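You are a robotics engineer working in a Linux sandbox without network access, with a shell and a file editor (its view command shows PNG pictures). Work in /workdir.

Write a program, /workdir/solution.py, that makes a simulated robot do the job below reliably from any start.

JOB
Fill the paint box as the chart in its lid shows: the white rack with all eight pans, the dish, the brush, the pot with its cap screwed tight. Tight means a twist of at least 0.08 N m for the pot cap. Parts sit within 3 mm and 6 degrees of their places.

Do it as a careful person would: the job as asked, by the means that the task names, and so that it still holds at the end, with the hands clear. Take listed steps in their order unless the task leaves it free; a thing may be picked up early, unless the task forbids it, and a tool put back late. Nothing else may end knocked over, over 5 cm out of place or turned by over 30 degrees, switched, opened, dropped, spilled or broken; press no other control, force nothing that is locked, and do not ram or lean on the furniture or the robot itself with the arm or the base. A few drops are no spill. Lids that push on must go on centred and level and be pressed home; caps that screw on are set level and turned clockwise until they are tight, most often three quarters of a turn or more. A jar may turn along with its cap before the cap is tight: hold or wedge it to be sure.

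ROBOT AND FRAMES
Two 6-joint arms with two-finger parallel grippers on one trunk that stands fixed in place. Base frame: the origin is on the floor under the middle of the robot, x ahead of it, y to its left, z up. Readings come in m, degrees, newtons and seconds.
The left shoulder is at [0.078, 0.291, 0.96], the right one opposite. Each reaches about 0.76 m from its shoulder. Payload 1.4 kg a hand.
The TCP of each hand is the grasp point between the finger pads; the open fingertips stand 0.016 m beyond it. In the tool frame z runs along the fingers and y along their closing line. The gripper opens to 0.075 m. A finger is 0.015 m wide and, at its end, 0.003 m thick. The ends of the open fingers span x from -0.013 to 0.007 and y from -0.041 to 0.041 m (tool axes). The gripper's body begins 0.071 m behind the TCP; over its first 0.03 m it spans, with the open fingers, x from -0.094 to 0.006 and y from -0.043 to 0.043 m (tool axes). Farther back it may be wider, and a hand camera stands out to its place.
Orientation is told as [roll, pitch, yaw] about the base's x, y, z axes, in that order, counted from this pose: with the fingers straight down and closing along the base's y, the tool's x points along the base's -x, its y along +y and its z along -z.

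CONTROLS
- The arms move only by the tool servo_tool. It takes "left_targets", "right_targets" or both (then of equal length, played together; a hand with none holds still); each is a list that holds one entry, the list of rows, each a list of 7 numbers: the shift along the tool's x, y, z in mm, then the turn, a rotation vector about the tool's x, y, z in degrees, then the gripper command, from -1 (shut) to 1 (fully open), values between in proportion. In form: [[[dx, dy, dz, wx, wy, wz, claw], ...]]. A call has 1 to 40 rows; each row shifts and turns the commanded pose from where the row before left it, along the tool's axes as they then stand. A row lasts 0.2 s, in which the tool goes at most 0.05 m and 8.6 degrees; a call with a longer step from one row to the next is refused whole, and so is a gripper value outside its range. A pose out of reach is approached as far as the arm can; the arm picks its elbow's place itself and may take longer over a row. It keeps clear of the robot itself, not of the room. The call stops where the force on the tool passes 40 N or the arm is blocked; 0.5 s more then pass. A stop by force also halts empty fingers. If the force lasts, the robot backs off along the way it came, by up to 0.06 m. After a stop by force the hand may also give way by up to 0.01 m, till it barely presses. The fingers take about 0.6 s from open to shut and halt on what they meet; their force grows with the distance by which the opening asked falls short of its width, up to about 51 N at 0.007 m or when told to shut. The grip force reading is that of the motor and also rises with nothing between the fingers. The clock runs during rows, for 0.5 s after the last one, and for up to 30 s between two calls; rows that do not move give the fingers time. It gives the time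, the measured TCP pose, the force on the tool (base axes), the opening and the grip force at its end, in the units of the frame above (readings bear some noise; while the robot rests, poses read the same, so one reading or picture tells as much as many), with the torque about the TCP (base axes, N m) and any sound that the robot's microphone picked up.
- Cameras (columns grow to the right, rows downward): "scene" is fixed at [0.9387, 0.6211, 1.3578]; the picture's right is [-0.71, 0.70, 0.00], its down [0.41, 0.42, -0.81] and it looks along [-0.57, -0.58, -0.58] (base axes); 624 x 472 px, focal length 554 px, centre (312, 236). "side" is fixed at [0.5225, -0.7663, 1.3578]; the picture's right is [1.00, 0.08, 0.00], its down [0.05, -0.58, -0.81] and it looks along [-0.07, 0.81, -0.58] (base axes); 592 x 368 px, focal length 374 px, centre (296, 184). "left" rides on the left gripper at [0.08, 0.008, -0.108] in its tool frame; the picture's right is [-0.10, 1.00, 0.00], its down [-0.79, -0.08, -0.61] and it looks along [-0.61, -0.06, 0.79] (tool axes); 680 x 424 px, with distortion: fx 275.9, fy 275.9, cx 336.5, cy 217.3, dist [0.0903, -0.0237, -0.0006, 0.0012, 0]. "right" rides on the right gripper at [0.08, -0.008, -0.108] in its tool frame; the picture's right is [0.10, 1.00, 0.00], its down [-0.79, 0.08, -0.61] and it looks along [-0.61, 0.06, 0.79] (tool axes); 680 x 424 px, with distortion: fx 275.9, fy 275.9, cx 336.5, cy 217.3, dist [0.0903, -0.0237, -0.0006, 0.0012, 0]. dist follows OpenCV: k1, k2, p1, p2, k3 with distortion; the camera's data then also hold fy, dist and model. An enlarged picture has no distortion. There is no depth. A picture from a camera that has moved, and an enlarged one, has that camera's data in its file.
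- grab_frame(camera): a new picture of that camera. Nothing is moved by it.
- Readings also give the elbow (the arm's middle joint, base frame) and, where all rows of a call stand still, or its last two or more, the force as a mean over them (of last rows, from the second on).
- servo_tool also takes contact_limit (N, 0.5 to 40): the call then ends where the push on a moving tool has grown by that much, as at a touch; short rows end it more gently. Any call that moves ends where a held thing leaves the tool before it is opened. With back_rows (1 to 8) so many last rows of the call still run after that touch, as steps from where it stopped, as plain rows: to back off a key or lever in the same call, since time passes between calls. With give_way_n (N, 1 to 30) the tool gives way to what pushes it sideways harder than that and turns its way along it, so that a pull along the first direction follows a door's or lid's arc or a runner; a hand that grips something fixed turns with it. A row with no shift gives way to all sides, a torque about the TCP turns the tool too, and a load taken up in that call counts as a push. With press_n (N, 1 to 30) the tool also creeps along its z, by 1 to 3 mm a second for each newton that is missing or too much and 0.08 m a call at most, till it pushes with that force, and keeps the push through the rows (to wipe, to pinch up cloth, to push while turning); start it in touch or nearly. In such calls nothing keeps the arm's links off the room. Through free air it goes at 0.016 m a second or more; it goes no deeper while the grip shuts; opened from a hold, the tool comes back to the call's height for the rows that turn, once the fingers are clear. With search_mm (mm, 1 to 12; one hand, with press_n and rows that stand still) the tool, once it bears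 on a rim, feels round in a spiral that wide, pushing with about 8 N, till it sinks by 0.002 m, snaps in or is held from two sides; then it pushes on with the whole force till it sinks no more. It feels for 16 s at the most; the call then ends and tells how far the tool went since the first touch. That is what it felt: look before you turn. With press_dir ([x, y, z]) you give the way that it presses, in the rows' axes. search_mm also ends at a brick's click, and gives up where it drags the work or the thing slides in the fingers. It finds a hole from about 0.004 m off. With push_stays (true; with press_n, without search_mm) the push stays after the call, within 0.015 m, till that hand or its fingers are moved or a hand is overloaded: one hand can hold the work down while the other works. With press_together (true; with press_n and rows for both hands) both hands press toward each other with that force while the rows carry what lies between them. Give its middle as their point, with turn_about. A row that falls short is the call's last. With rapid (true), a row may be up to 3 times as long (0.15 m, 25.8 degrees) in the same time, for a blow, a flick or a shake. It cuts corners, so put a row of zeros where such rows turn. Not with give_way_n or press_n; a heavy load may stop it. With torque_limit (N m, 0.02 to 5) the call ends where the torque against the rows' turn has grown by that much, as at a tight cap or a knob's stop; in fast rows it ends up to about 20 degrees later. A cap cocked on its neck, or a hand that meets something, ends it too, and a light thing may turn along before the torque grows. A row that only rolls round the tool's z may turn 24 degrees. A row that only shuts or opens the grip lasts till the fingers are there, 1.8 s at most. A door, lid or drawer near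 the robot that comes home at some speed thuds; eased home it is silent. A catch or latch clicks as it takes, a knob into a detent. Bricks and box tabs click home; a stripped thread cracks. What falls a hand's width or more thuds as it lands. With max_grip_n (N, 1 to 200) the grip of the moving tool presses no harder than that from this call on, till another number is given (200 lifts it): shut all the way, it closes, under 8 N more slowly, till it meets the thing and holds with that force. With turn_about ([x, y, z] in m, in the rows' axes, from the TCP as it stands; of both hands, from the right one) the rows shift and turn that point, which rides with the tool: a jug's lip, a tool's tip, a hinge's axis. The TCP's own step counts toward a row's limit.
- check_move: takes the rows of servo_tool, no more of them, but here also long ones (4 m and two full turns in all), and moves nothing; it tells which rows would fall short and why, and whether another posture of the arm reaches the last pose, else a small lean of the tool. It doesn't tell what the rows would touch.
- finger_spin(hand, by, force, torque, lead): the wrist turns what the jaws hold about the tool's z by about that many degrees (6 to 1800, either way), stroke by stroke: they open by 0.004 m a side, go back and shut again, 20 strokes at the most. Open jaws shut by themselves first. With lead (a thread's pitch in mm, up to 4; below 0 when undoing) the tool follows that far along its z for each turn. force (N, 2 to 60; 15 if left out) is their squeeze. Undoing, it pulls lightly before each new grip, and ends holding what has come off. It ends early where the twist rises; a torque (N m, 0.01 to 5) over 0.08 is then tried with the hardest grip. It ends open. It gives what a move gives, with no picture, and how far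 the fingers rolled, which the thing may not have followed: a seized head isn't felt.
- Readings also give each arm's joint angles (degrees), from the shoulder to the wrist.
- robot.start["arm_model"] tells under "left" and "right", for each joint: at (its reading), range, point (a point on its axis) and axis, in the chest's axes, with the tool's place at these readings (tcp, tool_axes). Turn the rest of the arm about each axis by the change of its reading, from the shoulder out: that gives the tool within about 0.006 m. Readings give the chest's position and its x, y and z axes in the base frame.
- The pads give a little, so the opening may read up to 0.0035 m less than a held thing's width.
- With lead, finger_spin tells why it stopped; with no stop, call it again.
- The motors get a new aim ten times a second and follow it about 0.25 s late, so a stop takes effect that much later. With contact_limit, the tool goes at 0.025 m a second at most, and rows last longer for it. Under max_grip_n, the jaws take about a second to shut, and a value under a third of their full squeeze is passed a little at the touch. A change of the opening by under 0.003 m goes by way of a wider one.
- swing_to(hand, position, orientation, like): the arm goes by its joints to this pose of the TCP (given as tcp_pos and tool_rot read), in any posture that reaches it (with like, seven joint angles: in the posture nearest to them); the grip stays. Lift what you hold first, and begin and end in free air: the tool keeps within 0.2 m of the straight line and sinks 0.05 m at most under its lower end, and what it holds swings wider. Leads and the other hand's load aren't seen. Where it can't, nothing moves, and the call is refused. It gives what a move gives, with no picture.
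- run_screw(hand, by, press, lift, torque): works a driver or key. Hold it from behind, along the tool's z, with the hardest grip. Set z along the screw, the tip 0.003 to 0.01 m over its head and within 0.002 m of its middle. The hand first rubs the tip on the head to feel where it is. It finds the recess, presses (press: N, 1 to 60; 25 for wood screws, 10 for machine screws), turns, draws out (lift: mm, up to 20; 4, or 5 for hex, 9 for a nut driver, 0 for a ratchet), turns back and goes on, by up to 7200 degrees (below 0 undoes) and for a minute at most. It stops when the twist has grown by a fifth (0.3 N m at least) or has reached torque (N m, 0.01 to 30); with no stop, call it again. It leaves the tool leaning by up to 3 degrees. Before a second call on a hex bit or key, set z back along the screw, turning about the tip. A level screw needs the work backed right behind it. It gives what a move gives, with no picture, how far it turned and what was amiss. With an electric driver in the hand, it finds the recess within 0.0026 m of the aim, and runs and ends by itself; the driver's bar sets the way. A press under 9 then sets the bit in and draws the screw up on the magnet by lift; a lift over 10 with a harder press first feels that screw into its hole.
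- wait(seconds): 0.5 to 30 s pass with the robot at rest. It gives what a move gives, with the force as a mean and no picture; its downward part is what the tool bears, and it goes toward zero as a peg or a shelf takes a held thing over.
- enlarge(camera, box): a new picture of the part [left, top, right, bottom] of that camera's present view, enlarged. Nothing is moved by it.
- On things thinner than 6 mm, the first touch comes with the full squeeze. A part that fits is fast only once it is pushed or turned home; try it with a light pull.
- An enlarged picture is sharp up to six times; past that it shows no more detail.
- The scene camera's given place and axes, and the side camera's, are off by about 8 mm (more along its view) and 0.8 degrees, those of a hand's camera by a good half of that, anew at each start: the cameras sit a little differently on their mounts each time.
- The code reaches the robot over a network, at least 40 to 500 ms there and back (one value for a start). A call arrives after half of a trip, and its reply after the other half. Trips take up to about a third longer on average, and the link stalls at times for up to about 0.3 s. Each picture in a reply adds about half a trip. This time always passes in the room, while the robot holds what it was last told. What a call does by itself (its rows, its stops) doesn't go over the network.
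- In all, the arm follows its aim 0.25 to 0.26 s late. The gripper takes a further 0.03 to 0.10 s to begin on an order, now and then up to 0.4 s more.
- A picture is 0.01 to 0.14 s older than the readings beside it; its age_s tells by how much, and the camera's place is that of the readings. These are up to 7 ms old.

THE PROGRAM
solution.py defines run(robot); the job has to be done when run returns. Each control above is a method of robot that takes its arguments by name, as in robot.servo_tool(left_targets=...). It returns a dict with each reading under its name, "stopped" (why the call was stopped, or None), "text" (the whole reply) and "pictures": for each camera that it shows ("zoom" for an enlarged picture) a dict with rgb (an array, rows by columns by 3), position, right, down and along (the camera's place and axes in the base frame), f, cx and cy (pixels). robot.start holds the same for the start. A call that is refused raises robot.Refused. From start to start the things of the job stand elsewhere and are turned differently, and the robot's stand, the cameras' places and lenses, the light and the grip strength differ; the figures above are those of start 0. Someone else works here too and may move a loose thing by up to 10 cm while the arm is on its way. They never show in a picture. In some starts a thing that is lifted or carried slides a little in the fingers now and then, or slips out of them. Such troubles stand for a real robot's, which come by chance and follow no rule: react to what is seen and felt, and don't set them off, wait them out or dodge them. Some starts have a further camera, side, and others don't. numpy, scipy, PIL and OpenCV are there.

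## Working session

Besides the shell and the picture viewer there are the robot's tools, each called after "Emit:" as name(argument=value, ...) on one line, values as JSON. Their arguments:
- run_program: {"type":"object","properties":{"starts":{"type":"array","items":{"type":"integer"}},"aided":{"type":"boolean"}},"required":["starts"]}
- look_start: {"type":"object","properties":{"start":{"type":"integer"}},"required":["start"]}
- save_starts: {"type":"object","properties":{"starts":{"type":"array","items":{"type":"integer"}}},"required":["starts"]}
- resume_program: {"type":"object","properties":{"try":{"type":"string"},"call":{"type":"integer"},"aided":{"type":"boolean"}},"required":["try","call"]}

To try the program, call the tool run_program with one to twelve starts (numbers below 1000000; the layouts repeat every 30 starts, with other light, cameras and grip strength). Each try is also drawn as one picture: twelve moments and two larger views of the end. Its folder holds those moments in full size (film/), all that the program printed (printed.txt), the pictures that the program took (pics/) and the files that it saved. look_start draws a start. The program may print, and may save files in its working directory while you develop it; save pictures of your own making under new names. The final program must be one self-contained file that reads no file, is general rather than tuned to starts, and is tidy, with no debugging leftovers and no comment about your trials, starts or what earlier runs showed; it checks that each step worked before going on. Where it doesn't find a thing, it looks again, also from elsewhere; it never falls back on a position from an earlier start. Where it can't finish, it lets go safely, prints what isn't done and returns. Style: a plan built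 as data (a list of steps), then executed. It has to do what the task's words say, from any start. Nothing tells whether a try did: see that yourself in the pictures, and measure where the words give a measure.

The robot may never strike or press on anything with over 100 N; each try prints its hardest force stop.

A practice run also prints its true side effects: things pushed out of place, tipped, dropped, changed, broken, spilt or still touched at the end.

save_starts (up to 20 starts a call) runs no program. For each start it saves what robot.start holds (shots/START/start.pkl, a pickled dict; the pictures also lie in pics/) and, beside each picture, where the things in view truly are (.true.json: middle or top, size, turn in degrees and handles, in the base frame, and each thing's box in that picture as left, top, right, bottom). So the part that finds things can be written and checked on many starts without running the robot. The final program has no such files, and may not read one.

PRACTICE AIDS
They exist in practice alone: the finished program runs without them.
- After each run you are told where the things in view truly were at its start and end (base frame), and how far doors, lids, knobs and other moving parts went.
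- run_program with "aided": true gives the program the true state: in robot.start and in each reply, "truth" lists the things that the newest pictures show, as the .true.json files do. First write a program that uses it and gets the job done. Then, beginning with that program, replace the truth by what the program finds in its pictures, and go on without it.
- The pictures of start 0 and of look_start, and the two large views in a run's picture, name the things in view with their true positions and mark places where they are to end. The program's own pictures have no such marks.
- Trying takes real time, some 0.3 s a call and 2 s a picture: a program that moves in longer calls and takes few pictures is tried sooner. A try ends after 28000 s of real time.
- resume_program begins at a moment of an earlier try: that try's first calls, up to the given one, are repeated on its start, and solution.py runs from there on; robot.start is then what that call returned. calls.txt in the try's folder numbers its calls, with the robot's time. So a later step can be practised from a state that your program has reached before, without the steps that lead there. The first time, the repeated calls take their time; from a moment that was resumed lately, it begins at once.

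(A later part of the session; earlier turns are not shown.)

```bash
cd /workdir && ls && wc -l src/*.py && cat solution.py
```

```text
dev
pics
runs
shots
solution.py
src
src_old1
src_old2
src_old3
start0
tools
view
   174 src/a_frames.py
   184 src/b_shapes.py
   286 src/c_vision.py
    88 src/d_parts.py
   111 src/e_filter.py
   185 src/f_arm.py
   254 src/g_world.py
   274 src/h_planner.py
   473 src/i_job.py
  2029 total
import sys; sys.path.insert(0,'/workdir/dev')
from tr import *
def body(robot,G):
    sol.ATTEMPTS=3
    sol.run(robot)
def run(robot): main(robot,body)
```

```bash
cd /workdir && cat src/a_frames.py src/b_shapes.py src/c_vision.py
```

```text
"""Fills the paint box as the chart in its lid shows.

The parts are found by colour and measured by fitting their edges to the pictures. One Kalman
filter holds the places of the parts together with the errors of the arms and the cameras. The job
is a list of steps (see make_plan); each is carried out, looked at, and repeated if it did not hold.
Lengths are in metres, except in the tables of shapes and grips, which are in millimetres.
"""
import contextlib
import functools
import heapq
import itertools
from collections import Counter, namedtuple

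import cv2
import numpy as np
from scipy.optimize import linear_sum_assignment
from scipy.spatial import ConvexHull
from scipy.spatial.transform import Rotation

MM = 1e-3
DEG = np.pi / 180
UNITS = np.repeat([MM, DEG], 3)
TABLE = 0.76
SIDE = {"left": 1, "right": -1}
UP = np.array([0.0, 0.0, 1.0])


class Trouble(Exception):
    """A step could not be carried out as planned."""


# ---------------------------------------------------------------- poses and the arms' kinematics

DOWN = np.diag([-1.0, 1.0, -1.0])
LIMITS = np.array([[-148, 173], [-88, 118], [2, 175], [-88, 88], [2, 178], [-118, 118]]) * DEG
UPPER_ARM, FOREARM, FOREARM_BEND = 0.264, np.hypot(0.245, 0.06), np.arctan2(0.245, 0.06)
WRIST_TO_TCP = np.array([0.1663, 0.0, -0.044])
HAND_MIDDLE, HAND_WEIGHT = np.array([-0.04, 0, -0.125]), 12.0
WRIST_GIVE, PLAY = np.array([0, 0, 0, 0.65, 0.6, 0]) * DEG, 0.13 * DEG


def turn(vector):
    return cv2.Rodrigues(np.asarray(vector, float))[0]


def turn_vector(R):
    return Rotation.from_matrix(R).as_rotvec()


def Rx(a):
    return np.array([[1, 0, 0], [0, np.cos(a), -np.sin(a)], [0, np.sin(a), np.cos(a)]])


def Ry(a):
    return np.array([[np.cos(a), 0, np.sin(a)], [0, 1, 0], [-np.sin(a), 0, np.cos(a)]])


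def Rz(a):
    return np.array([[np.cos(a), -np.sin(a), 0], [np.sin(a), np.cos(a), 0], [0, 0, 1]])


def pose(R=np.eye(3), p=(0, 0, 0)):
    T = np.eye(4)
    T[:3, :3], T[:3, 3] = R, p
    return T


def shift(x=0.0, y=0.0, z=0.0):
    return pose(p=(x, y, z))


def on_table(x, y, yaw):
    return pose(Rz(yaw), (x, y, TABLE))


def yaw_of(T):
    return np.arctan2(T[1, 0], T[0, 0])


def inverse(T):
    return pose(T[:3, :3].T, -T[:3, :3].T @ T[:3, 3])


def apply(T, points):
    return points @ T[:3, :3].T + T[:3, 3]


def nudge(T, twist):
    """T shifted, and turned about its own origin, along the outer axes."""
    return pose(turn(twist[3:]) @ T[:3, :3], T[:3, 3] + twist[:3])


def offset(T, origin):
    """The twist that nudges origin to T."""
    return np.r_[T[:3, 3] - origin[:3, 3], turn_vector(T[:3, :3] @ origin[:3, :3].T)]


def lever(arm):
    """Carries a twist over to a point that lies `arm` from its pivot."""
    A = np.eye(6)
    A[:3, 3:] = np.cross(arm, np.eye(3))
    return A


def spread(xy, z, tilt, yaw):
    """The covariance of a twist from its deviations in mm and degrees."""
    return np.diag([xy * MM, xy * MM, z * MM, tilt * DEG, tilt * DEG, yaw * DEG]) ** 2


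def deviations(twist, doubt):
    return np.sqrt(twist @ np.linalg.solve(doubt, twist))


def tool_axes(heading, lean):
    """Fingers down, leaning towards the heading, and closing across it."""
    return Rz(heading) @ Ry(-lean) @ DOWN


def shoulder(hand):
    return np.array([0.06, 0.3 * SIDE[hand], 0.96])


def links(hand, q):
    """The frames of the six joints and of the TCP."""
    s = SIDE[hand]
    steps = (pose(Rz(-s * q[0]), shoulder(hand)), pose(Ry(q[1]), (0.02, 0, 0)),
             pose(Ry(q[2] - np.pi / 2), (0, 0, UPPER_ARM)), pose(Ry(q[3]), (0.245, 0, 0.06)),
             pose(Rz(s * (q[4] - np.pi / 2)), (0.074, 0, 0)), pose(Rx(-s * q[5])),
             pose(Ry(np.pi / 2), WRIST_TO_TCP))
    return np.array(list(itertools.accumulate(steps, np.matmul)))


def forward(hand, q):
    return links(hand, q)[-1]


def jacobian(hand, q, point):
    """The twist at a point of the hand for a turn of each joint."""
    F, s = links(hand, q), SIDE[hand]
    axes = np.array([-s * F[0, :3, 2], F[1, :3, 1], F[2, :3, 1], F[3, :3, 1], s * F[4, :3, 2], -s * F[5, :3, 0]])
    return np.vstack([np.cross(axes, point - F[:6, :3, 3]).T, axes.T])


def burden(hand, q):
    """The torque of the hand's weight on each joint."""
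    return jacobian(hand, q, apply(forward(hand, q), HAND_MIDDLE))[2] * -HAND_WEIGHT


def joints(hand, T):
    """The joint angles for a pose of the TCP, or None if it is too far."""
    s = SIDE[hand]
    R = T[:3, :3] @ Ry(-np.pi / 2)
    wrist = T[:3, 3] - R @ WRIST_TO_TCP - shoulder(hand)
    heading = np.arctan2(wrist[1], wrist[0])
    R = Rz(-heading) @ R
    yaw, pitch = np.arcsin(np.clip(R[1, 0], -1, 1)), np.arctan2(-R[2, 0], R[0, 0])
    R = Rz(-yaw) @ Ry(-pitch) @ R
    out, up = np.hypot(*wrist[:2]) - 0.02 - 0.074 * np.cos(pitch), wrist[2] + 0.074 * np.sin(pitch)
    cosine = (out ** 2 + up ** 2 - UPPER_ARM ** 2 - FOREARM ** 2) / (2 * UPPER_ARM * FOREARM)
    if abs(cosine) > 1:
        return None
    bend = np.arccos(cosine)
    lift = np.arctan2(out, up) - np.arctan2(FOREARM * np.sin(bend), UPPER_ARM + FOREARM * cosine)
    elbow = bend - FOREARM_BEND + np.pi / 2
    return np.array([-s * heading, lift, elbow, pitch - lift - elbow + np.pi / 2,
                     np.pi / 2 + s * yaw, -s * np.arctan2(R[2, 1], R[1, 1])])


def room(q):
    """What a posture keeps from the joints' stops, in degrees, and from the stretched arm, in 2 mm."""
    if q is None:
        return -1.0
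    slack = (UPPER_ARM + FOREARM) * (1 - np.cos((q[2] + FOREARM_BEND - np.pi / 2) / 2))
    return min((q - LIMITS[:, 0]).min() / DEG, (LIMITS[:, 1] - q).min() / DEG, slack / (2 * MM) - 1)
# ---------------------------------------------------------------- shapes of the parts and the hand

COLOURS = {
    "table": (170, 94, 30), "white": (236, 217, 177), "hollow": (195, 173, 137), "wood": (95, 62, 42),
    "lining": (188, 159, 114), "brass": (190, 130, 25), "teal": (48, 98, 80), "handle": (182, 62, 43),
    "steel": (180, 158, 125), "hair": (100, 58, 35), "beech": (205, 150, 90), "hand": (45, 38, 30),
    "yellow": (238, 194, 48), "orange": (241, 120, 47), "red": (203, 60, 44), "pink": (242, 151, 150),
    "purple": (120, 69, 120), "blue": (71, 100, 160), "green": (71, 134, 62), "black": (68, 57, 44)}
PAINTS = ("yellow", "orange", "red", "pink", "purple", "blue", "green", "black")


class Shape:
    """A union of convex solids, each given by its corners and material, with points along its edges."""

    def __init__(self, solids, step):
        planes, first, colours, points, tangents, skin = [], [], [], [], [], []
        for corners, material in solids:
            corners = np.asarray(corners, float) * MM
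            hull = ConvexHull(corners)
            _, faces, face_of = np.unique(hull.equations.round(5) + 0.0, axis=0, return_index=True, return_inverse=True)
            face_of = face_of.ravel()
            first.append(len(planes))
            planes += list(hull.equations[faces])
            colours += [COLOURS[material]] * len(faces)
            for i, k in np.argwhere(face_of[:, None] < face_of[hull.neighbors]):
                a, b = corners[np.delete(hull.simplices[i], k)]
                length = np.linalg.norm(b - a)
                if length > 0.4 * step * MM:
                    n = max(1, round(length / (step * MM)))
                    points.append(a + np.outer((np.arange(n) + 0.5) / n, b - a))
                    tangents.append(np.tile((b - a) / length, (n, 1)))
            skin += list(corners[hull.simplices])
        self.planes, self.first = np.array(planes, np.float32), np.array(first)
        self.solid_of = np.searchsorted(self.first, np.arange(len(planes)), side="right") - 1
        self.colours, self.triangles = np.array(colours, float), np.array(skin)
        self.low, self.high = self.triangles.min((0, 1)), self.triangles.max((0, 1))
        self.middle, self.radius = (self.low + self.high) / 2, np.linalg.norm(self.high - self.low) / 2
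        points, tangents = np.vstack(points), np.vstack(tangents)
        across = np.cross(tangents, [0.31, 0.53, 0.79])
        across /= np.linalg.norm(across, axis=1)[:, None]
        around = [np.cos(a) * across + np.sin(a) * np.cross(tangents, across) for a in np.arange(8) * np.pi / 4]
        exposed = np.any([self.distance(points + 0.1 * MM * way) > 0 for way in around], axis=0)
        self.points, self.tangents = points[exposed], tangents[exposed]
        self.faces = np.random.default_rng(0).uniform(self.low, self.high, (300, 3))

    def distance(self, points):
        heights = points.astype(np.float32) @ self.planes[:, :3].T + self.planes[:, 3]
        return np.maximum.reduceat(heights, self.first, axis=1).min(1)

    def cast(self, eye, rays):
        """How far each ray goes before it hits, and the face that it hits."""
        slope = rays.astype(np.float32) @ self.planes[:, :3].T
        with np.errstate(divide="ignore", invalid="ignore"):
            t = -(self.planes[:, :3] @ eye + self.planes[:, 3]).astype(np.float32) / slope
        entry = np.where(slope < 0, t, np.float32(0))
        near = np.maximum.reduceat(entry, self.first, axis=1)
        far = np.minimum.reduceat(np.where(slope < 0, np.float32(9), t), self.first, axis=1)
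        near[(near > far) | (near <= 0)] = 9
        return near.min(1), np.where(self.solid_of == near.argmin(1)[:, None], entry, -1).argmax(1)

    def skin(self, gap):
        """Points all over the surface, about `gap` apart."""
        weights = np.array([(i, j, 12 - i - j) for i in range(13) for j in range(13 - i)]) / 12
        points = (weights @ self.triangles).reshape(-1, 3)
        points = np.vstack([self.triangles.reshape(-1, 3), points[self.distance(points) > -0.1 * MM]])
        return points[np.unique(np.floor(points / gap), axis=0, return_index=True)[1]]


def block(xs, ys, zs, material):
    return [(list(itertools.product(xs, ys, zs)), material)]


def slab(hx, hy, z0, z1, material):
    return block((-hx, hx), (-hy, hy), (z0, z1), material)


def walls(x, y, hx, hy, z0, z1, thick, material, bevel=0.0, drop=0.0):
    """Four walls round an opening of half-sizes hx and hy, bevelled on the inside."""
    section = [(0, z0), (0, z1 - drop), (bevel, z1), (thick, z1), (thick, z0)]
    ring = [(1, 1), (-1, 1), (-1, -1), (1, -1)]
    return [([(x + sx * (hx + out), y + sy * (hy + out), z) for sx, sy in (ring[k - 1], ring[k])
              for out, z in section], material) for k in range(4)]


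def lathe(profile, material, sides=16):
    angles = np.arange(sides) * 2 * np.pi / sides
    return [([(r * np.cos(a), r * np.sin(a), z) for r, z in profile for a in angles], material)]


def tube(inner, outer, z0, z1, material, sides=20):
    angles = np.arange(sides + 1) * 2 * np.pi / sides
    return [([(r * np.cos(a), r * np.sin(a), z) for a in angles[k:k + 2] for r in (inner, outer)
              for z in (z0, z1)], material) for k in range(sides)]


def placed(T, solids):
    return [(apply(T, np.asarray(corners, float) * MM) / MM, material) for corners, material in solids]


# The box's x points from its front to its hinge; long things lie along their own y; z is 0 underneath.
LINING, WELL_FLOOR = 8.2, 3.8 * MM
WELLS = [side * (20.5 + 25.5 * k) for side, k in [(1, 3), (1, 2), (1, 1), (1, 0), (-1, 0), (-1, 1), (-1, 2), (-1, 3)]]
POCKETS = {"rack": (39.5, 0, 18.3, 111.4, 13.2), "dish": (-8, -30, 18.3, 60.5, 12.2),
           "pot": (-21, 85, 20.3, 20.3, 16.2), "brush": (-48, -30, 9.6, 81.4, 10.8)}
HINGE = pose(Ry(110 * DEG), (0.0695, 0, 0.018))
SWATCHES = apply(HINGE, np.array([(-107, y, 25.5) for y in WELLS]) * MM)
CHART_PAPER = apply(HINGE, np.array([(-83, y, 25.5) for y in WELLS]) * MM)
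BRUSH_AXIS = pose(Rx(-np.pi / 2), (0, 0, 0.006))


def box_shape():
    solids = walls(0, 0, 61, 118.3, 0.8, 17.7, 6.7, "wood") + slab(61, 118.3, 0.8, LINING, "lining")
    for x, y, hx, hy, rim in POCKETS.values():
        solids += walls(x, y, hx, hy, LINING, rim, 3.1, "wood", 0.3, 1)
    x = POCKETS["brush"][0]
    for y in (0, -60):
        for xs, zs in (((x - 9.4, x + 9.4), (LINING, 15.7)), ((x - 9.4, x - 6.9), (15.7, 26)), ((x + 6.9, x + 9.4), (15.7, 26))):
            solids += block(xs, (y - 3.9, y + 3.9), zs, "brass")
    return Shape(solids, 4)


def lid_shape():
    return Shape(placed(HINGE, walls(-69.5, 0, 61, 118.3, 0, 30, 6.7, "wood")
                        + block((-137.5, -1.5), (-125, 125), (26, 30), "wood")), 6)


@functools.cache
def rack_shape(pans=()):
    """The rack, with the pans that are given by their paint and well."""
    solids = slab(18.1, 109.4, 0.8, 3.4, "hollow") + slab(11.6, 5.3, 3.4, 26.5, "white")
    for y in WELLS:
        solids += walls(0, y, 15.2, 9.5, 3.4, 9.4, 2.9, "white", 0.8, 3.7)
    for paint, y in pans:
        solids += placed(shift(0, y, WELL_FLOOR), pan_solids(paint))
    return Shape(solids, 2.5)


def dish_shape():
    solids = slab(16.3, 58.2, 0.8, 2.3, "hollow")
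    for y in (-40.1, 0, 40.1):
        solids += walls(0, y, 16.3, 18.1, 0.8, 15.8, 1.8, "white")
    return Shape(solids, 2.5)


def brush_shape():
    return Shape(placed(BRUSH_AXIS, lathe([(4, 78), (5.6, 65), (5.6, -38)], "handle")
                        + lathe([(5.5, -38), (4, -58)], "steel")
                        + lathe([(4, -58), (4.3, -65), (0.3, -79)], "hair")), 2.5)


def pan_solids(paint):
    cake = [(sx * (14.1 - inset), sy * (8.7 - inset), z) for sx in (-1, 1) for sy in (-1, 1)
            for inset, z in ((0, 13.2), (0, 14.9), (0.7, 15.6))]
    return slab(15, 9.5, 0.4, 13.2, "white") + [(cake, paint)]


def pot_shape():
    return Shape(slab(19.9, 19.9, 0.8, 20.1, "teal") + tube(11.6, 14.5, 20.1, 27.8, "teal"), 2)


def cap_shape():
    return Shape(lathe([(18.6, 0.8), (18.6, 10.7), (18.4, 11.5)], "white", 32), 2)


def stand_shape():
    """A red foot with an upright rod, which is no part of the job and must not be knocked over."""
    return Shape(lathe([(55, 0.8), (55, 6)], "handle", 32) + slab(7, 7, 6, 40, "beech") + slab(3.5, 3.5, 40, 197, "beech"), 4)


def finger_solids(side):
    """In the tool's frame with the hand shut: sections of z, back x, front x, inner y and outer y."""
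    sections = [(16, -5.7, 6.5, 0, 2.85), (-10.4, -27.7, 6.3, 0.5, 7.6), (-20, -37.6, 6.6, 1.5, 11.2),
                (-41.9, -55.4, 6.4, 2.3, 20.5), (-55, -96, 6.5, 2, 26), (-70, -96, 6.5, 2, 26)]
    return [([(x, side * y, z) for z, *sizes in sections[k:k + 2] for x in sizes[:2] for y in sizes[2:]], "hand")
            for k in range(5)]


FINGERS = {side: Shape(finger_solids(side), 1.5) for side in (-1, 1)}
PALM = Shape(block((-94, 6.5), (-43, 43), (-87, -69), "hand") + block((-72, -16), (-28, 28), (-195, -87), "hand"), 8)
CAMERA = Shape(block((68, 104), (-24, 24), (-140, -103), "hand") + block((-16, 70), (-14, 14), (-135, -108), "hand"), 8)


def hand_items(T, width):
    return [(FINGERS[side], T @ shift(y=side * width / 2)) for side in (-1, 1)] + [(PALM, T)]
# ---------------------------------------------------------------- finding and measuring shapes in a picture
< truncated lines 360-384 >
...p.abs((green - 0.6 * blue) / red - 0.42) < 0.13) & (blue / red < 0.48) & (red > 0.3 * COLOURS["table"][0])


def camera_pose(picture):
    U, _, V = np.linalg.svd(np.c_[picture["right"], picture["down"], picture["along"]])
    return pose(U @ V, picture["position"])


class View:
    """A picture without distortion, brought to the brightness of COLOURS by the table in it, unless that lies in deep shade."""

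    def __init__(self, picture, name, camera, exposures):
        rgb, self.f, self.name, self.camera, self.T = picture["rgb"], float(picture["f"]), name, camera, camera.pose
        self.centre, self.size = np.array([picture["cx"], picture["cy"]]) - 0.5, np.array(rgb.shape[1::-1])
        if "dist" in picture:
            rgb = self.straighten(rgb, picture.get("fy", self.f), np.array(picture["dist"], float))
        red, green, blue = rgb[::4, ::4].reshape(-1, 3).T + 1.0
        table = (np.abs(green / red - 0.54) < 0.1) & (blue / red < 0.28)
        if not exposures or table.mean() > 0.15:
            exposures.append(np.median(red[table]) / COLOURS["table"][0] if table.any() else 1.0)
        exposure = max(exposures[-1], 0.7 * np.percentile(exposures, 80))
        self.rgb, self.blurred = rgb.astype(np.float32) / np.float32(exposure), {}

    def straighten(self, rgb, fy, distortion):
        lens = np.array([[self.f, 0, self.centre[0]], [0, fy, self.centre[1]], [0, 0, 1]])
        border = np.array([[[0, 0]], [[0, self.centre[1]]], [[self.centre[0], 0]]], float)
        rays = cv2.undistortPoints(border, lens, distortion)
        self.f = (np.linalg.norm(border - self.centre, axis=2) / np.linalg.norm(rays, axis=2)).max()
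        ideal = np.array([[self.f, 0, self.centre[0]], [0, self.f, self.centre[1]], [0, 0, 1]])
        maps = cv2.initUndistortRectifyMap(lens, distortion, None, ideal, rgb.shape[1::-1], cv2.CV_32FC1)
        return cv2.remap(rgb, *maps, cv2.INTER_CUBIC, borderMode=cv2.BORDER_REPLICATE)

    @property
    def eye(self):
        return self.T[:3, 3]

    def project(self, points):
        local = (points - self.eye) @ self.T[:3, :3]
        return self.f * local[..., :2] / np.maximum(local[..., 2:], 1e-3) + self.centre

    def rays(self, pixels):
        rays = np.c_[(pixels - self.centre) / self.f, np.ones(len(pixels))] @ self.T[:3, :3].T
        return rays / np.linalg.norm(rays, axis=1)[:, None]

    def inside(self, pixels):
        return ((pixels > 3) & (pixels < self.size - 4)).all(-1)

    def sample(self, pixels, blur=0.7):
        """The colours at a two-dimensional array of pixels."""
        blur = round(blur, 1)
        if blur not in self.blurred:
            self.blurred[blur] = cv2.GaussianBlur(self.rgb, (0, 0), blur)
        pixels = np.clip(pixels, -9, 4000).astype(np.float32)
        return cv2.remap(self.blurred[blur], pixels[..., 0], pixels[..., 1], cv2.INTER_LINEAR, borderMode=cv2.BORDER_REPLICATE)

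    def looks_down_on(self, point):
        return self.eye[2] - point[2] > 0.36 * np.linalg.norm(self.eye - point)

    def shaded(self, colours, pixels):
        """The colours expected at some pixels, each as dark or light as the picture has those of its kind."""
        shades = (self.sample(pixels[None])[0] * colours).sum(1) / (colours ** 2).sum(1)
        kinds = np.unique(colours.round(), axis=0, return_inverse=True)[1].ravel()
        for kind in range(kinds.max() + 1):
            shades[kinds == kind] = np.median(np.r_[shades[kinds == kind], 1, 1])
        return colours * np.clip(shades, 0.4, 1.25)[:, None]

    def beside(self, items):
        """A mask of the pixels that the items leave free."""
        mask = np.ones(self.size[::-1], np.float32)
        for shape, T in items:
            points = apply(T, shape.points)
            points = points[(points - self.eye) @ self.T[:3, 2] > 0.01]
            if len(points):
                cv2.fillConvexPoly(mask, cv2.convexHull(self.project(points).round().astype(np.int32)), 0)
        return mask

    def from_above(self, image, height=0.0):
        """An image laid out on the table's cells."""
        pixels = np.clip(self.project(TABLE_CELLS + height * UP), -9, 4000).astype(np.float32)
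        return cv2.remap(image, pixels[..., 0], pixels[..., 1], cv2.INTER_LINEAR)

    def trace(self, items, pixels):
        """What each pixel should show: depth, which item, the surface's normal and its colour."""
        rays, count = self.rays(pixels), len(pixels)
        depth, item = np.full(count, 8.0), np.full(count, -1)
        normal, colour = np.tile(UP, (count, 1)), np.tile(np.array(COLOURS["table"], float), (count, 1))
        for k, (shape, T) in enumerate(items):
            middle = apply(T, shape.middle) - self.eye
            near = np.flatnonzero(middle @ middle - (rays @ middle) ** 2 < shape.radius ** 2)
            if len(near):
                far, face = shape.cast(apply(inverse(T), self.eye), rays[near] @ T[:3, :3])
                hit = far < depth[near]
                near, face = near[hit], face[hit]
                depth[near], item[near] = far[hit], k
                normal[near], colour[near] = shape.planes[face, :3] @ T[:3, :3].T, shape.colours[face]
        light = np.clip(normal[:, 2:], 0, 1)
        return depth, item, normal, colour * (light + (1 - light) * np.array([0.66, 0.57, 0.52]))


class Outline:
    """The edges of a shape that a view should show, with the step in colour expected across each."""

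    def __init__(self, view, shape, T, others, most, gap):
        self.view, items = view, [(shape, T), *others]
        points = apply(T, shape.points)
        pixels, distance = view.project(points), np.linalg.norm(points - view.eye, axis=1)
        along = view.project(points + shape.tangents @ T[:3, :3].T * 1e-4) - pixels
        length = np.linalg.norm(along, axis=1)
        chosen = np.flatnonzero(view.inside(pixels) & (length * distance / view.f > 0.25e-4))
        chosen = np.random.default_rng(0).permutation(chosen)[:most]
        pixels, distance = pixels[chosen], distance[chosen]
        across = along[chosen, ::-1] * [-1, 1] / length[chosen, None]

        def both_sides(gap):
            return [a.reshape(2, len(pixels), *a.shape[1:])
                    for a in view.trace(items, np.vstack([pixels - gap * across, pixels + gap * across]))]

        depth, item, normal, colour = both_sides(0.15)
        slack = 4e-4 + distance / view.f
        seen = ((np.abs(depth - distance) < slack) & (item == 0)).any(0) & (depth.min(0) > distance - slack)
        seen &= (np.abs(colour[0] - colour[1]).max(1) > 25) | ((normal[0] * normal[1]).sum(1) < 0.8)
        chosen, pixels, across = chosen[seen], pixels[seen], across[seen]
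        colours = both_sides(gap)[3]
        axis, power = self.contrast(*colours)
        strong = (power > 0.6) & (colours.max((0, 2)) > 80)
        self.points, self.across, self.colours = shape.points[chosen[strong]], across[strong], colours[:, strong]
        self.axis, self.weight = axis[strong] / power[strong, None], np.clip(power[strong] / 6, 0.15, 1)

    @staticmethod
    def contrast(a, b):
        """The direction in colour that tells two sides apart best, and how well it does."""
        noise = 0.05 * (a[:, :, None] * a[:, None] + b[:, :, None] * b[:, None]) + 150 * np.eye(3)
        axis = np.linalg.solve(noise, (b - a)[:, :, None])[:, :, 0]
        return axis, (axis * (b - a)).sum(1)

    def allow_for_shade(self, T):
        pixels = self.view.project(apply(T, self.points)) + np.array([-2.5, 2.5])[:, None, None] * self.across
        axis, power = self.contrast(*self.view.shaded(np.vstack(self.colours), np.vstack(pixels)).reshape(2, -1, 3))
        self.axis = axis / np.maximum(power, 0.8)[:, None]

    def scores(self, poses, blur, most=170):
        """How well the edges show for each of many poses."""
        points = self.points[:most] @ poses[:, :3, :3].transpose(0, 2, 1) + poses[:, None, :3, 3]
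        pixels, across = self.view.project(points), self.across[:most] * (1 + 1.2 * blur)
        step = self.view.sample(pixels + across, blur) - self.view.sample(pixels - across, blur)
        step = np.clip(np.einsum("pnc,nc->pn", step, self.axis[:most]), -0.15, 0.5) * self.view.inside(pixels)
        return 2 * step @ self.weight[:most] / self.weight[:most].sum()

    def match(self, T, reach):
        """The nearest strong edge in the picture across each point, and its strength."""
        pixels, span = self.view.project(apply(T, self.points)), np.arange(-reach - 3, reach + 4)
        profile = (self.view.sample(pixels[:, None] + span[:, None] * self.across[:, None]) * self.axis[:, None]).sum(2)
        slope, span = 0.7 * (profile[:, 3:-1] - profile[:, 1:-3]) + 0.3 * (profile[:, 4:] - profile[:, :-4]), span[3:-3]
        before, at, after = slope[:, :-2], slope[:, 1:-1], slope[:, 2:]
        peak = (at >= before) & (at > after)
        best = (peak * (np.clip(at, 0, 0.5) + 0.1 * at) * np.exp(-0.5 * (span / (0.7 * reach)) ** 2)).argmax(1)
        before, at, after, peak = (a[np.arange(len(best)), best] for a in (before, at, after, peak))
        found = span[best] + np.clip(0.5 * (before - after) / np.minimum(before - 2 * at + after, -1e-6), -0.5, 0.5)
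        return pixels + found[:, None] * self.across, np.clip(at / 0.3 - 0.2, 0, 1) * peak * self.view.inside(pixels)

    def misfit(self, T, found):
        return ((found - self.view.project(apply(T, self.points))) * self.across).sum(1)

    def slopes(self, T, directions):
        """How far each point moves along its direction in the picture for a twist of the shape."""
        view, points = self.view, apply(T, self.points)
        local = (points - view.eye) @ view.T[:3, :3]
        way = np.c_[directions, -(directions * local[:, :2]).sum(1) / local[:, 2]] * view.f / local[:, 2:] @ view.T[:3, :3].T
        return np.c_[way, np.cross(points - T[:3, 3], way)]


def search(view, shape, T, doubt, others):
    """The pose within the doubt at which the edges show best, from a coarse grid to a fine one."""
    prior, root, limit = T, np.linalg.cholesky(doubt), np.inf
    while True:
        outline = Outline(view, shape, T, others, 900, 2.5)
        if len(outline.points) < 12:
            return T
        J = np.vstack([outline.slopes(T, a) for a in (outline.across, outline.across[:, ::-1] * [-1, 1])]) @ root
        power, modes = np.linalg.eigh(J.T @ J / len(outline.points))
        size = np.sqrt(np.maximum(power, 1e-9))
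        span, step = np.minimum(3 * size, limit), 2.0
        while np.prod(2 * np.round(span / step) + 1) > 3000:
            step *= 1.1
        grid = np.stack(np.meshgrid(*[np.arange(-n, n + 1) for n in np.round(span / step)]), -1).reshape(-1, 6)
        twists = (grid * step / size) @ (root @ modes).T
        poses = np.tile(T, (len(twists), 1, 1))
        poses[:, :3, :3] = Rotation.from_rotvec(twists[:, 3:]).as_matrix() @ T[:3, :3]
        poses[:, :3, 3] += twists[:, :3]
        surprise = (np.linalg.solve(root, (twists + offset(T, prior)).T) ** 2).sum(0)
        T = poses[(outline.scores(poses, max(0.7, 0.4 * step)) - 0.005 * surprise).argmax()]
        if step < 3.5:
            return T
        limit = min(1.2 * step, 0.6 * limit)


def surface_check(view, shape, T, others):
    """The share of a shape that is in view, and the share of its upward faces that have their colour."""
    pixels = view.project(apply(T, shape.faces))
    alone = view.trace([(shape, T)], pixels)[1] == 0
    _, item, normal, colour = view.trace([(shape, T), *others], pixels)
    shown = (item == 0) & view.inside(pixels)
    share, upward = shown.sum() / max(alone.sum(), 1), shown & (normal[:, 2] > 0.6)
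    if upward.sum() < 5:
        return share, 1.0
    seen, colour = view.sample(pixels[None, upward])[0], colour[upward].round()
    return share, sum(likeness(seen[(colour == c).all(1)], c).sum() for c in np.unique(colour, axis=0)) / len(seen)


def fit_floor(view, points, origin):
    """The doubt that no number of edge points takes away, as the shapes are not exact."""
    middle = points.mean(0)
    ray, size = middle - view.eye, np.linalg.norm(points.std(0))
    across = 0.08 * MM + 0.25 * np.linalg.norm(ray) / view.f
    floor = np.diag(np.repeat([across, across / size], 3) ** 2)
    floor[:3, :3] += np.outer(ray, ray) * (1.3 * across / size) ** 2
    return lever(origin - middle) @ floor @ lever(origin - middle).T


def measure(view, shape, prior, doubt, others):
    """Fits a shape that is expected at a pose, within a doubt, to the edges in a view."""
    T, expectation = search(view, shape, prior, doubt, others), np.linalg.inv(doubt)
    for reach in (6, 4, 3, 2):
        if reach in (6, 3):
            outline = Outline(view, shape, T, others, 2000, 1.5)
            if len(outline.points) < 12:
                return NO_FIT
        if reach < 4:
            outline.allow_for_shade(T)
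        found, strength = outline.match(T, reach)
        for share in (0.6, 0.45, 0.3, 0.25):
            misfit, J = outline.misfit(T, found), outline.slopes(T, outline.across)
            weight = outline.weight * strength / (1 + (misfit / max(0.8, reach * share)) ** 2) ** 2
            weight *= 2 * min(1, 40 / max(weight.sum(), 1e-9))
            information = J.T @ (J * weight[:, None])
            T = nudge(T, np.linalg.solve(information + expectation, J.T @ (weight * misfit) - expectation @ offset(T, prior)))
    edges = np.average(strength * np.exp(-0.5 * (outline.misfit(T, found) / 1.3) ** 2), weights=outline.weight)
    shown, colours = surface_check(view, shape, T, others)
    floor = fit_floor(view, apply(T, outline.points), T[:3, 3])
    return Fit(T, edges, min(1, 0.25 + colours), shown, information, (information + expectation) @ offset(T, prior), floor)


def spot(view, colours, patch, yaws, others):
    """The few places and headings where a patch of some colours shows best on the table, beside other things."""
    hx, hy, height = np.array(patch) * MM
    rgb = cv2.GaussianBlur(view.rgb, (0, 0), 0.7)
    mask = view.from_above(np.max([likeness(rgb, COLOURS[colour]) for colour in colours], axis=0) * view.beside(others), height)
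    n = int(np.hypot(hx, hy) / CELL) + 6
    x, y = np.mgrid[-n:n + 1, -n:n + 1] * CELL
    responses = []
    for yaw in yaws:
        outside = np.maximum(np.abs(x * np.cos(yaw) + y * np.sin(yaw)) - hx, np.abs(y * np.cos(yaw) - x * np.sin(yaw)) - hy)
        core, ring = outside <= 0, (outside > 0.004) & (outside < 0.01)
        responses.append(cv2.filter2D(mask, -1, (core / core.sum() - 0.8 * ring / ring.sum()).astype(np.float32),
                                      borderType=cv2.BORDER_CONSTANT))
    best, places = np.max(responses, axis=0), []
    while len(places) < 3 and best.max() > 0.15:
        i, j = np.unravel_index(best.argmax(), best.shape)
        places.append(on_table(*TABLE_CELLS[i, j, :2], yaws[np.argmax([r[i, j] for r in responses])]))
        best[np.linalg.norm(TABLE_CELLS - TABLE_CELLS[i, j], axis=2) < 0.025] = 0
    return places
```

```bash
cd /workdir && head -28 src/c_vision.py && cat src/d_parts.py src/e_filter.py
```

```text
# ---------------------------------------------------------------- finding and measuring shapes in a picture

SHEEN = np.array([18, 16, 14])
CELL = 0.002
TABLE_CELLS = np.stack(np.meshgrid(np.arange(0.22, 0.86, CELL), np.arange(-0.66, 0.62, CELL), [TABLE], indexing="ij"), -1)[:, :, 0]
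# A fit: the pose, how well edges and colours agree with it, the share in view, and what it tells the filter.
Fit = namedtuple("Fit", "pose quality colours shown information pull floor")
NO_FIT = Fit(None, 0.0, 0.0, 0.0, None, None, None)


def mismatch(rgb, colour):
    """The squared distance of colours from a material's, which shade may darken and sheen may lighten."""
    colour = np.asarray(colour, np.float32)
    cov = 0.17 ** 2 * np.outer(colour, colour) + np.outer(SHEEN, SHEEN) + 55 * np.eye(3)
    return (((rgb - colour) @ np.linalg.cholesky(np.linalg.inv(cov)).astype(np.float32)) ** 2).sum(-1)


def likeness(rgb, colour):
    """The chance that colours are a material's, rather than the table's or something else's."""
    own, table = (np.exp(-0.5 * mismatch(rgb, c)) for c in (colour, COLOURS["table"]))
    return own / (own + table + 0.003)


def wooden(rgb):
    red, green, blue = np.moveaxis(rgb + 1.0, -1, 0)
    return (np.abs((green - 0.6 * blue) / red - 0.42) < 0.13) & (blue / red < 0.48) & (red > 0.3 * COLOURS["table"][0])


# ---------------------------------------------------------------- the parts and how they can be held

# A grip: the headings that the hand may have on the part, the width between the pads, the height of the
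# lowest fingertip corner, how far each finger stands off before it shuts, how far short of the middle it
# takes hold, how much less it is liked than a plain one, and how far to the left of the middle it lies.
Grip = namedtuple("Grip", "headings width tips gap short cost aside", defaults=(0, 0, 0))
# How a part is looked for: its main colour, that colour's half-sizes and height, the headings and
# the variants to try, and the quality of fit from which on it is surely the part.
Look = namedtuple("Look", "colour patch yaws variants sure")
# How a part is handled: the turns that leave it the same, its grips, and the squeeze and weight in newtons.
Handling = namedtuple("Handling", "turns grips squeeze weight", defaults=(0.0,))


def spins(count):
    return [pose(Rz(2 * np.pi * k / count)) for k in range(count)]


LOOKS = {
    "box": Look("lining", (60, 118, 9), np.arange(-40, 41, 8), spins(1), 0.48),
    "rack": Look("white", (18, 111, 8), np.arange(-90, 90, 6), spins(1), 0.48),
    "dish": Look("white", (18, 60, 12), np.arange(-90, 90, 9), spins(1), 0.58),
    "stand": Look("handle", (50, 50, 6), np.zeros(1), spins(1), 0.4),
    "brush": Look("handle", (5, 60, 8), np.arange(-90, 90, 5), [T @ shift(y=-0.02) for T in spins(2)], 0.5),
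    "pot": Look("teal", (20, 20, 20), np.arange(-45, 45, 10), spins(1) + [pose(Rz(np.pi / 4))], 0.55),
    "cap": Look("white", (16, 16, 12), np.zeros(1), spins(1), 0.62),
    **{paint: Look(paint, (14, 9, 15), np.arange(-90, 90, 12), spins(1), 0.62) for paint in PAINTS}}
ROLLS = [shift(z=0.006) @ pose(Ry(a * DEG)) @ shift(z=-0.006) for a in (0, -12, 12, -24, 24)]
HANDLING = {
    "box": Handling(spins(1), [Grip((0,), 6.7, 11.5, 5, 8, 0, -121.6), Grip((0,), 6.7, 11.5, 4, -10, 1, 121.6)], 45),
    "rack": Handling(spins(1), [Grip((0, 180), 10.6, 20.5, 5), Grip((90, -90), 23.3, 15, 5)], 40, 1.1),
    "dish": Handling(spins(2), [Grip((0,), 46, 8, 4.5), Grip((90,), 36, 7.5, 6), Grip((90,), 36, 10, 6, 50, 3)], 25, 0.3),
    "brush": Handling(ROLLS, [Grip((90, -90), 11.5, 2, 7)], 25),
    "pot": Handling(spins(4), [Grip((0,), 40, 10.5, 7), Grip((0,), 40, 14, 5, 15, 3), Grip((0,), 40, 15.5, 4, 16, 8),
                               Grip(range(0, 90, 15), 29, 21.5, 5, 0, 2)], 25, 0.2),
    "cap": Handling(spins(24), [Grip((0,), 37, 4, 7), Grip((0,), 37, 6.5, 4, 2, 4)], 25),
    **{paint: Handling(spins(2), [Grip((0,), 19, 7.5, 6), Grip((90,), 30, 7.5, 6), Grip((0,), 19, 9, 4, 9, 4)], 25) for paint in PAINTS}}
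LEANS = np.array([0, 8, 16, 24, 30, 36, 42, 46, 50, 54, -10, -20, -30, -38]) * DEG
PAD = np.array([-0.001, 0, 0.0115])
TIP_CORNERS = np.array([[-0.0057, 0, 0.016], [0.0065, 0, 0.016]])


def grasps(handling):
    """Each way to hold a part: the grip, and the tool's pose in the part's frame."""
    found = []
    for grip in handling.grips:
        for heading, lean in itertools.product(np.array(grip.headings) * DEG, LEANS):
            R = tool_axes(heading, lean)
            place = -R @ PAD + Rz(heading) @ [-grip.short, grip.aside, 0] * MM
            found.append((grip, pose(R, (*place[:2], grip.tips * MM - (TIP_CORNERS @ R[2]).min()))))
    return found


def with_margin(points):
    """Adds to each point of the hand the distance that it should keep from things."""
    return np.c_[points, np.minimum(0.8 * MM + 0.05 * np.linalg.norm(points - [0, 0, 0.016], axis=1), 8 * MM)]


def balls(middles, radius):
    ways = np.array([way for way in itertools.product((-1, 0, 1), repeat=3) if any(way)])
    points = np.array(middles)[:, None] + radius * ways / np.linalg.norm(ways, axis=1)[:, None]
    return np.pad(points.reshape(-1, 3), ((0, 0), (0, 1)), constant_values=10 * MM)


FINGER_SKIN = {side: with_margin(np.vstack([shape.skin(0.009), shape.points[shape.points[:, 2] > -0.005][::2]]))
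               for side, shape in FINGERS.items()}
BODY_SKIN = with_margin(np.vstack([PALM.skin(0.014), CAMERA.skin(0.014)]))
LINK_SKIN = {2: balls([(0.245 * t, 0, 0.06) for t in (0.4, 0.6, 0.8, 1)], 0.037),
             3: balls([(0.074, 0, z) for z in (0, 0.03, 0.06)] + [(0.035, 0, 0.06)], 0.032)}


def body_points(hand, q, width):
    """Points on the arm and the hand, with their margins."""
    frames = links(hand, q)
    skin = np.vstack([FINGER_SKIN[side] + [0, side * width / 2, 0, 0] for side in (-1, 1)] + [BODY_SKIN])
    groups = [(frames[-1], skin)] + [(frames[link], points) for link, points in LINK_SKIN.items()]
    return np.vstack([np.c_[apply(T, points[:, :3]), points[:, 3]] for T, points in groups])


def clearance(points, obstacles, table=True):
    """How many times its margin the tightest point keeps from the table and the obstacles; three is plenty."""
    margin = points[:, 3]
    least = min(3, ((points[:, 2] - TABLE) / margin).min()) if table else 3
    for shape, T in obstacles:
        local = apply(inverse(T), points[:, :3])
        near = np.maximum(shape.low - local, local - shape.high).max(1) < least * margin
        if near.any():
            least = min(least, (shape.distance(local[near]) / margin[near]).min())
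    return least
# ---------------------------------------------------------------- what is known about where things are

class Filter:
    """A Kalman filter over the errors of all frames, six numbers to each."""

    def __init__(self):
        self.frames, self.cov = [], np.zeros((0, 0))

    def update(self, H, information, pull, floor):
        gain = self.cov @ H.T @ np.linalg.inv(np.eye(6) + information @ (H @ self.cov @ H.T + floor))
        self.cov = self.cov - gain @ information @ H @ self.cov
        self.cov = (self.cov + self.cov.T) / 2
        for frame, twist in zip(self.frames, (gain @ pull).reshape(-1, 6)):
            frame.correct(twist)

    def mix(self, slot, rows):
        """Replaces the errors in a slot by a linear mix of all errors."""
        self.cov[slot] = rows @ self.cov
        self.cov[:, slot] = self.cov @ rows.T


class Frame:
    """An uncertain pose that rides on a parent frame, or stands in the room."""

    def __init__(self, kalman, local, doubt, parent=None):
        self.kalman, self.slot = kalman, slice(len(kalman.cov), len(kalman.cov) + 6)
        kalman.frames.append(self)
        kalman.cov = np.pad(kalman.cov, (0, 6))
        self.reset(local, doubt, parent)

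    @property
    def outer(self):
        return self.parent.pose if self.parent else np.eye(4)

    @property
    def pose(self):
        return self.outer @ self.local

    def own_slope(self, point):
        return lever(point - self.pose[:3, 3]) @ np.kron(np.eye(2), self.outer[:3, :3])

    def slope(self, point):
        """How the twist at a point that rides on this frame depends on the filter's errors."""
        H = self.parent.slope(point) if self.parent else np.zeros((6, len(self.kalman.cov)))
        H[:, self.slot] += self.own_slope(point)
        return H

    def correct(self, twist):
        self.local = nudge(self.local, twist)

    def loosen(self, doubt):
        self.kalman.cov[self.slot, self.slot] += doubt

    def fade(self, share):
        self.kalman.cov[self.slot] *= share
        self.kalman.cov[:, self.slot] *= share

    def reset(self, local, doubt, parent=None):
        self.local, self.parent = local, parent
        self.fade(0)
        self.loosen(doubt)

    def attach(self, parent):
        """Lets the frame ride on another parent from where it is."""
        T = self.pose
        H = self.slope(T[:3, 3]) - (parent.slope(T[:3, 3]) if parent else 0)
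        self.parent = parent
        self.local = inverse(self.outer) @ T
        self.kalman.mix(self.slot, np.kron(np.eye(2), self.outer[:3, :3].T) @ H)

    def against(self, other, local):
        """The offset from a pose on another frame, in that frame's axes, and how it depends on the errors."""
        point = self.pose[:3, 3]
        H = np.kron(np.eye(2), other.pose[:3, :3].T) @ (self.slope(point) - other.slope(point))
        return offset(inverse(other.pose) @ self.pose, local), H

    def expect(self, other, local, within):
        """Tells the filter that the pose on another frame is about this, within some mm and degrees."""
        off, H = self.against(other, local)
        information = np.diag((np.array(within) * UNITS) ** -2.0)
        self.kalman.update(H, information, -information @ off, 0)

    def surprise(self, other, local, within):
        """By how many deviations the frame seems to be off a pose on another frame."""
        off, H = self.against(other, local)
        return deviations(off, H @ self.kalman.cov @ H.T + np.diag(np.array(within) * UNITS) ** 2)


class Linkage(Frame):
    """An arm's joints: they are off their readings by offsets, by the first one's play and by the wrist's sag."""

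    def __init__(self, kalman, hand, base):
        super().__init__(kalman, np.eye(4), np.diag(np.array([0.5, 1, 1, 2, 1.3, 2.3]) * DEG) ** 2, base)
        self.hand, self.offsets, self.play, self.q = hand, np.zeros(6), 0.0, None

    def errors(self, q):
        return self.offsets + WRIST_GIVE * burden(self.hand, q) + self.play * np.eye(6)[0]

    def read(self, q):
        if self.q is not None:
            self.play = np.clip(self.play - (q - self.q)[0], -PLAY, PLAY)
        self.q = q
        self.correct(np.zeros(6))

    def own_slope(self, point):
        J = jacobian(self.hand, self.q + self.offsets, apply(inverse(self.outer), point))
        return np.kron(np.eye(2), self.outer[:3, :3]) @ J

    def correct(self, twist):
        self.offsets = self.offsets + twist
        self.local = forward(self.hand, self.q + self.errors(self.q))
```

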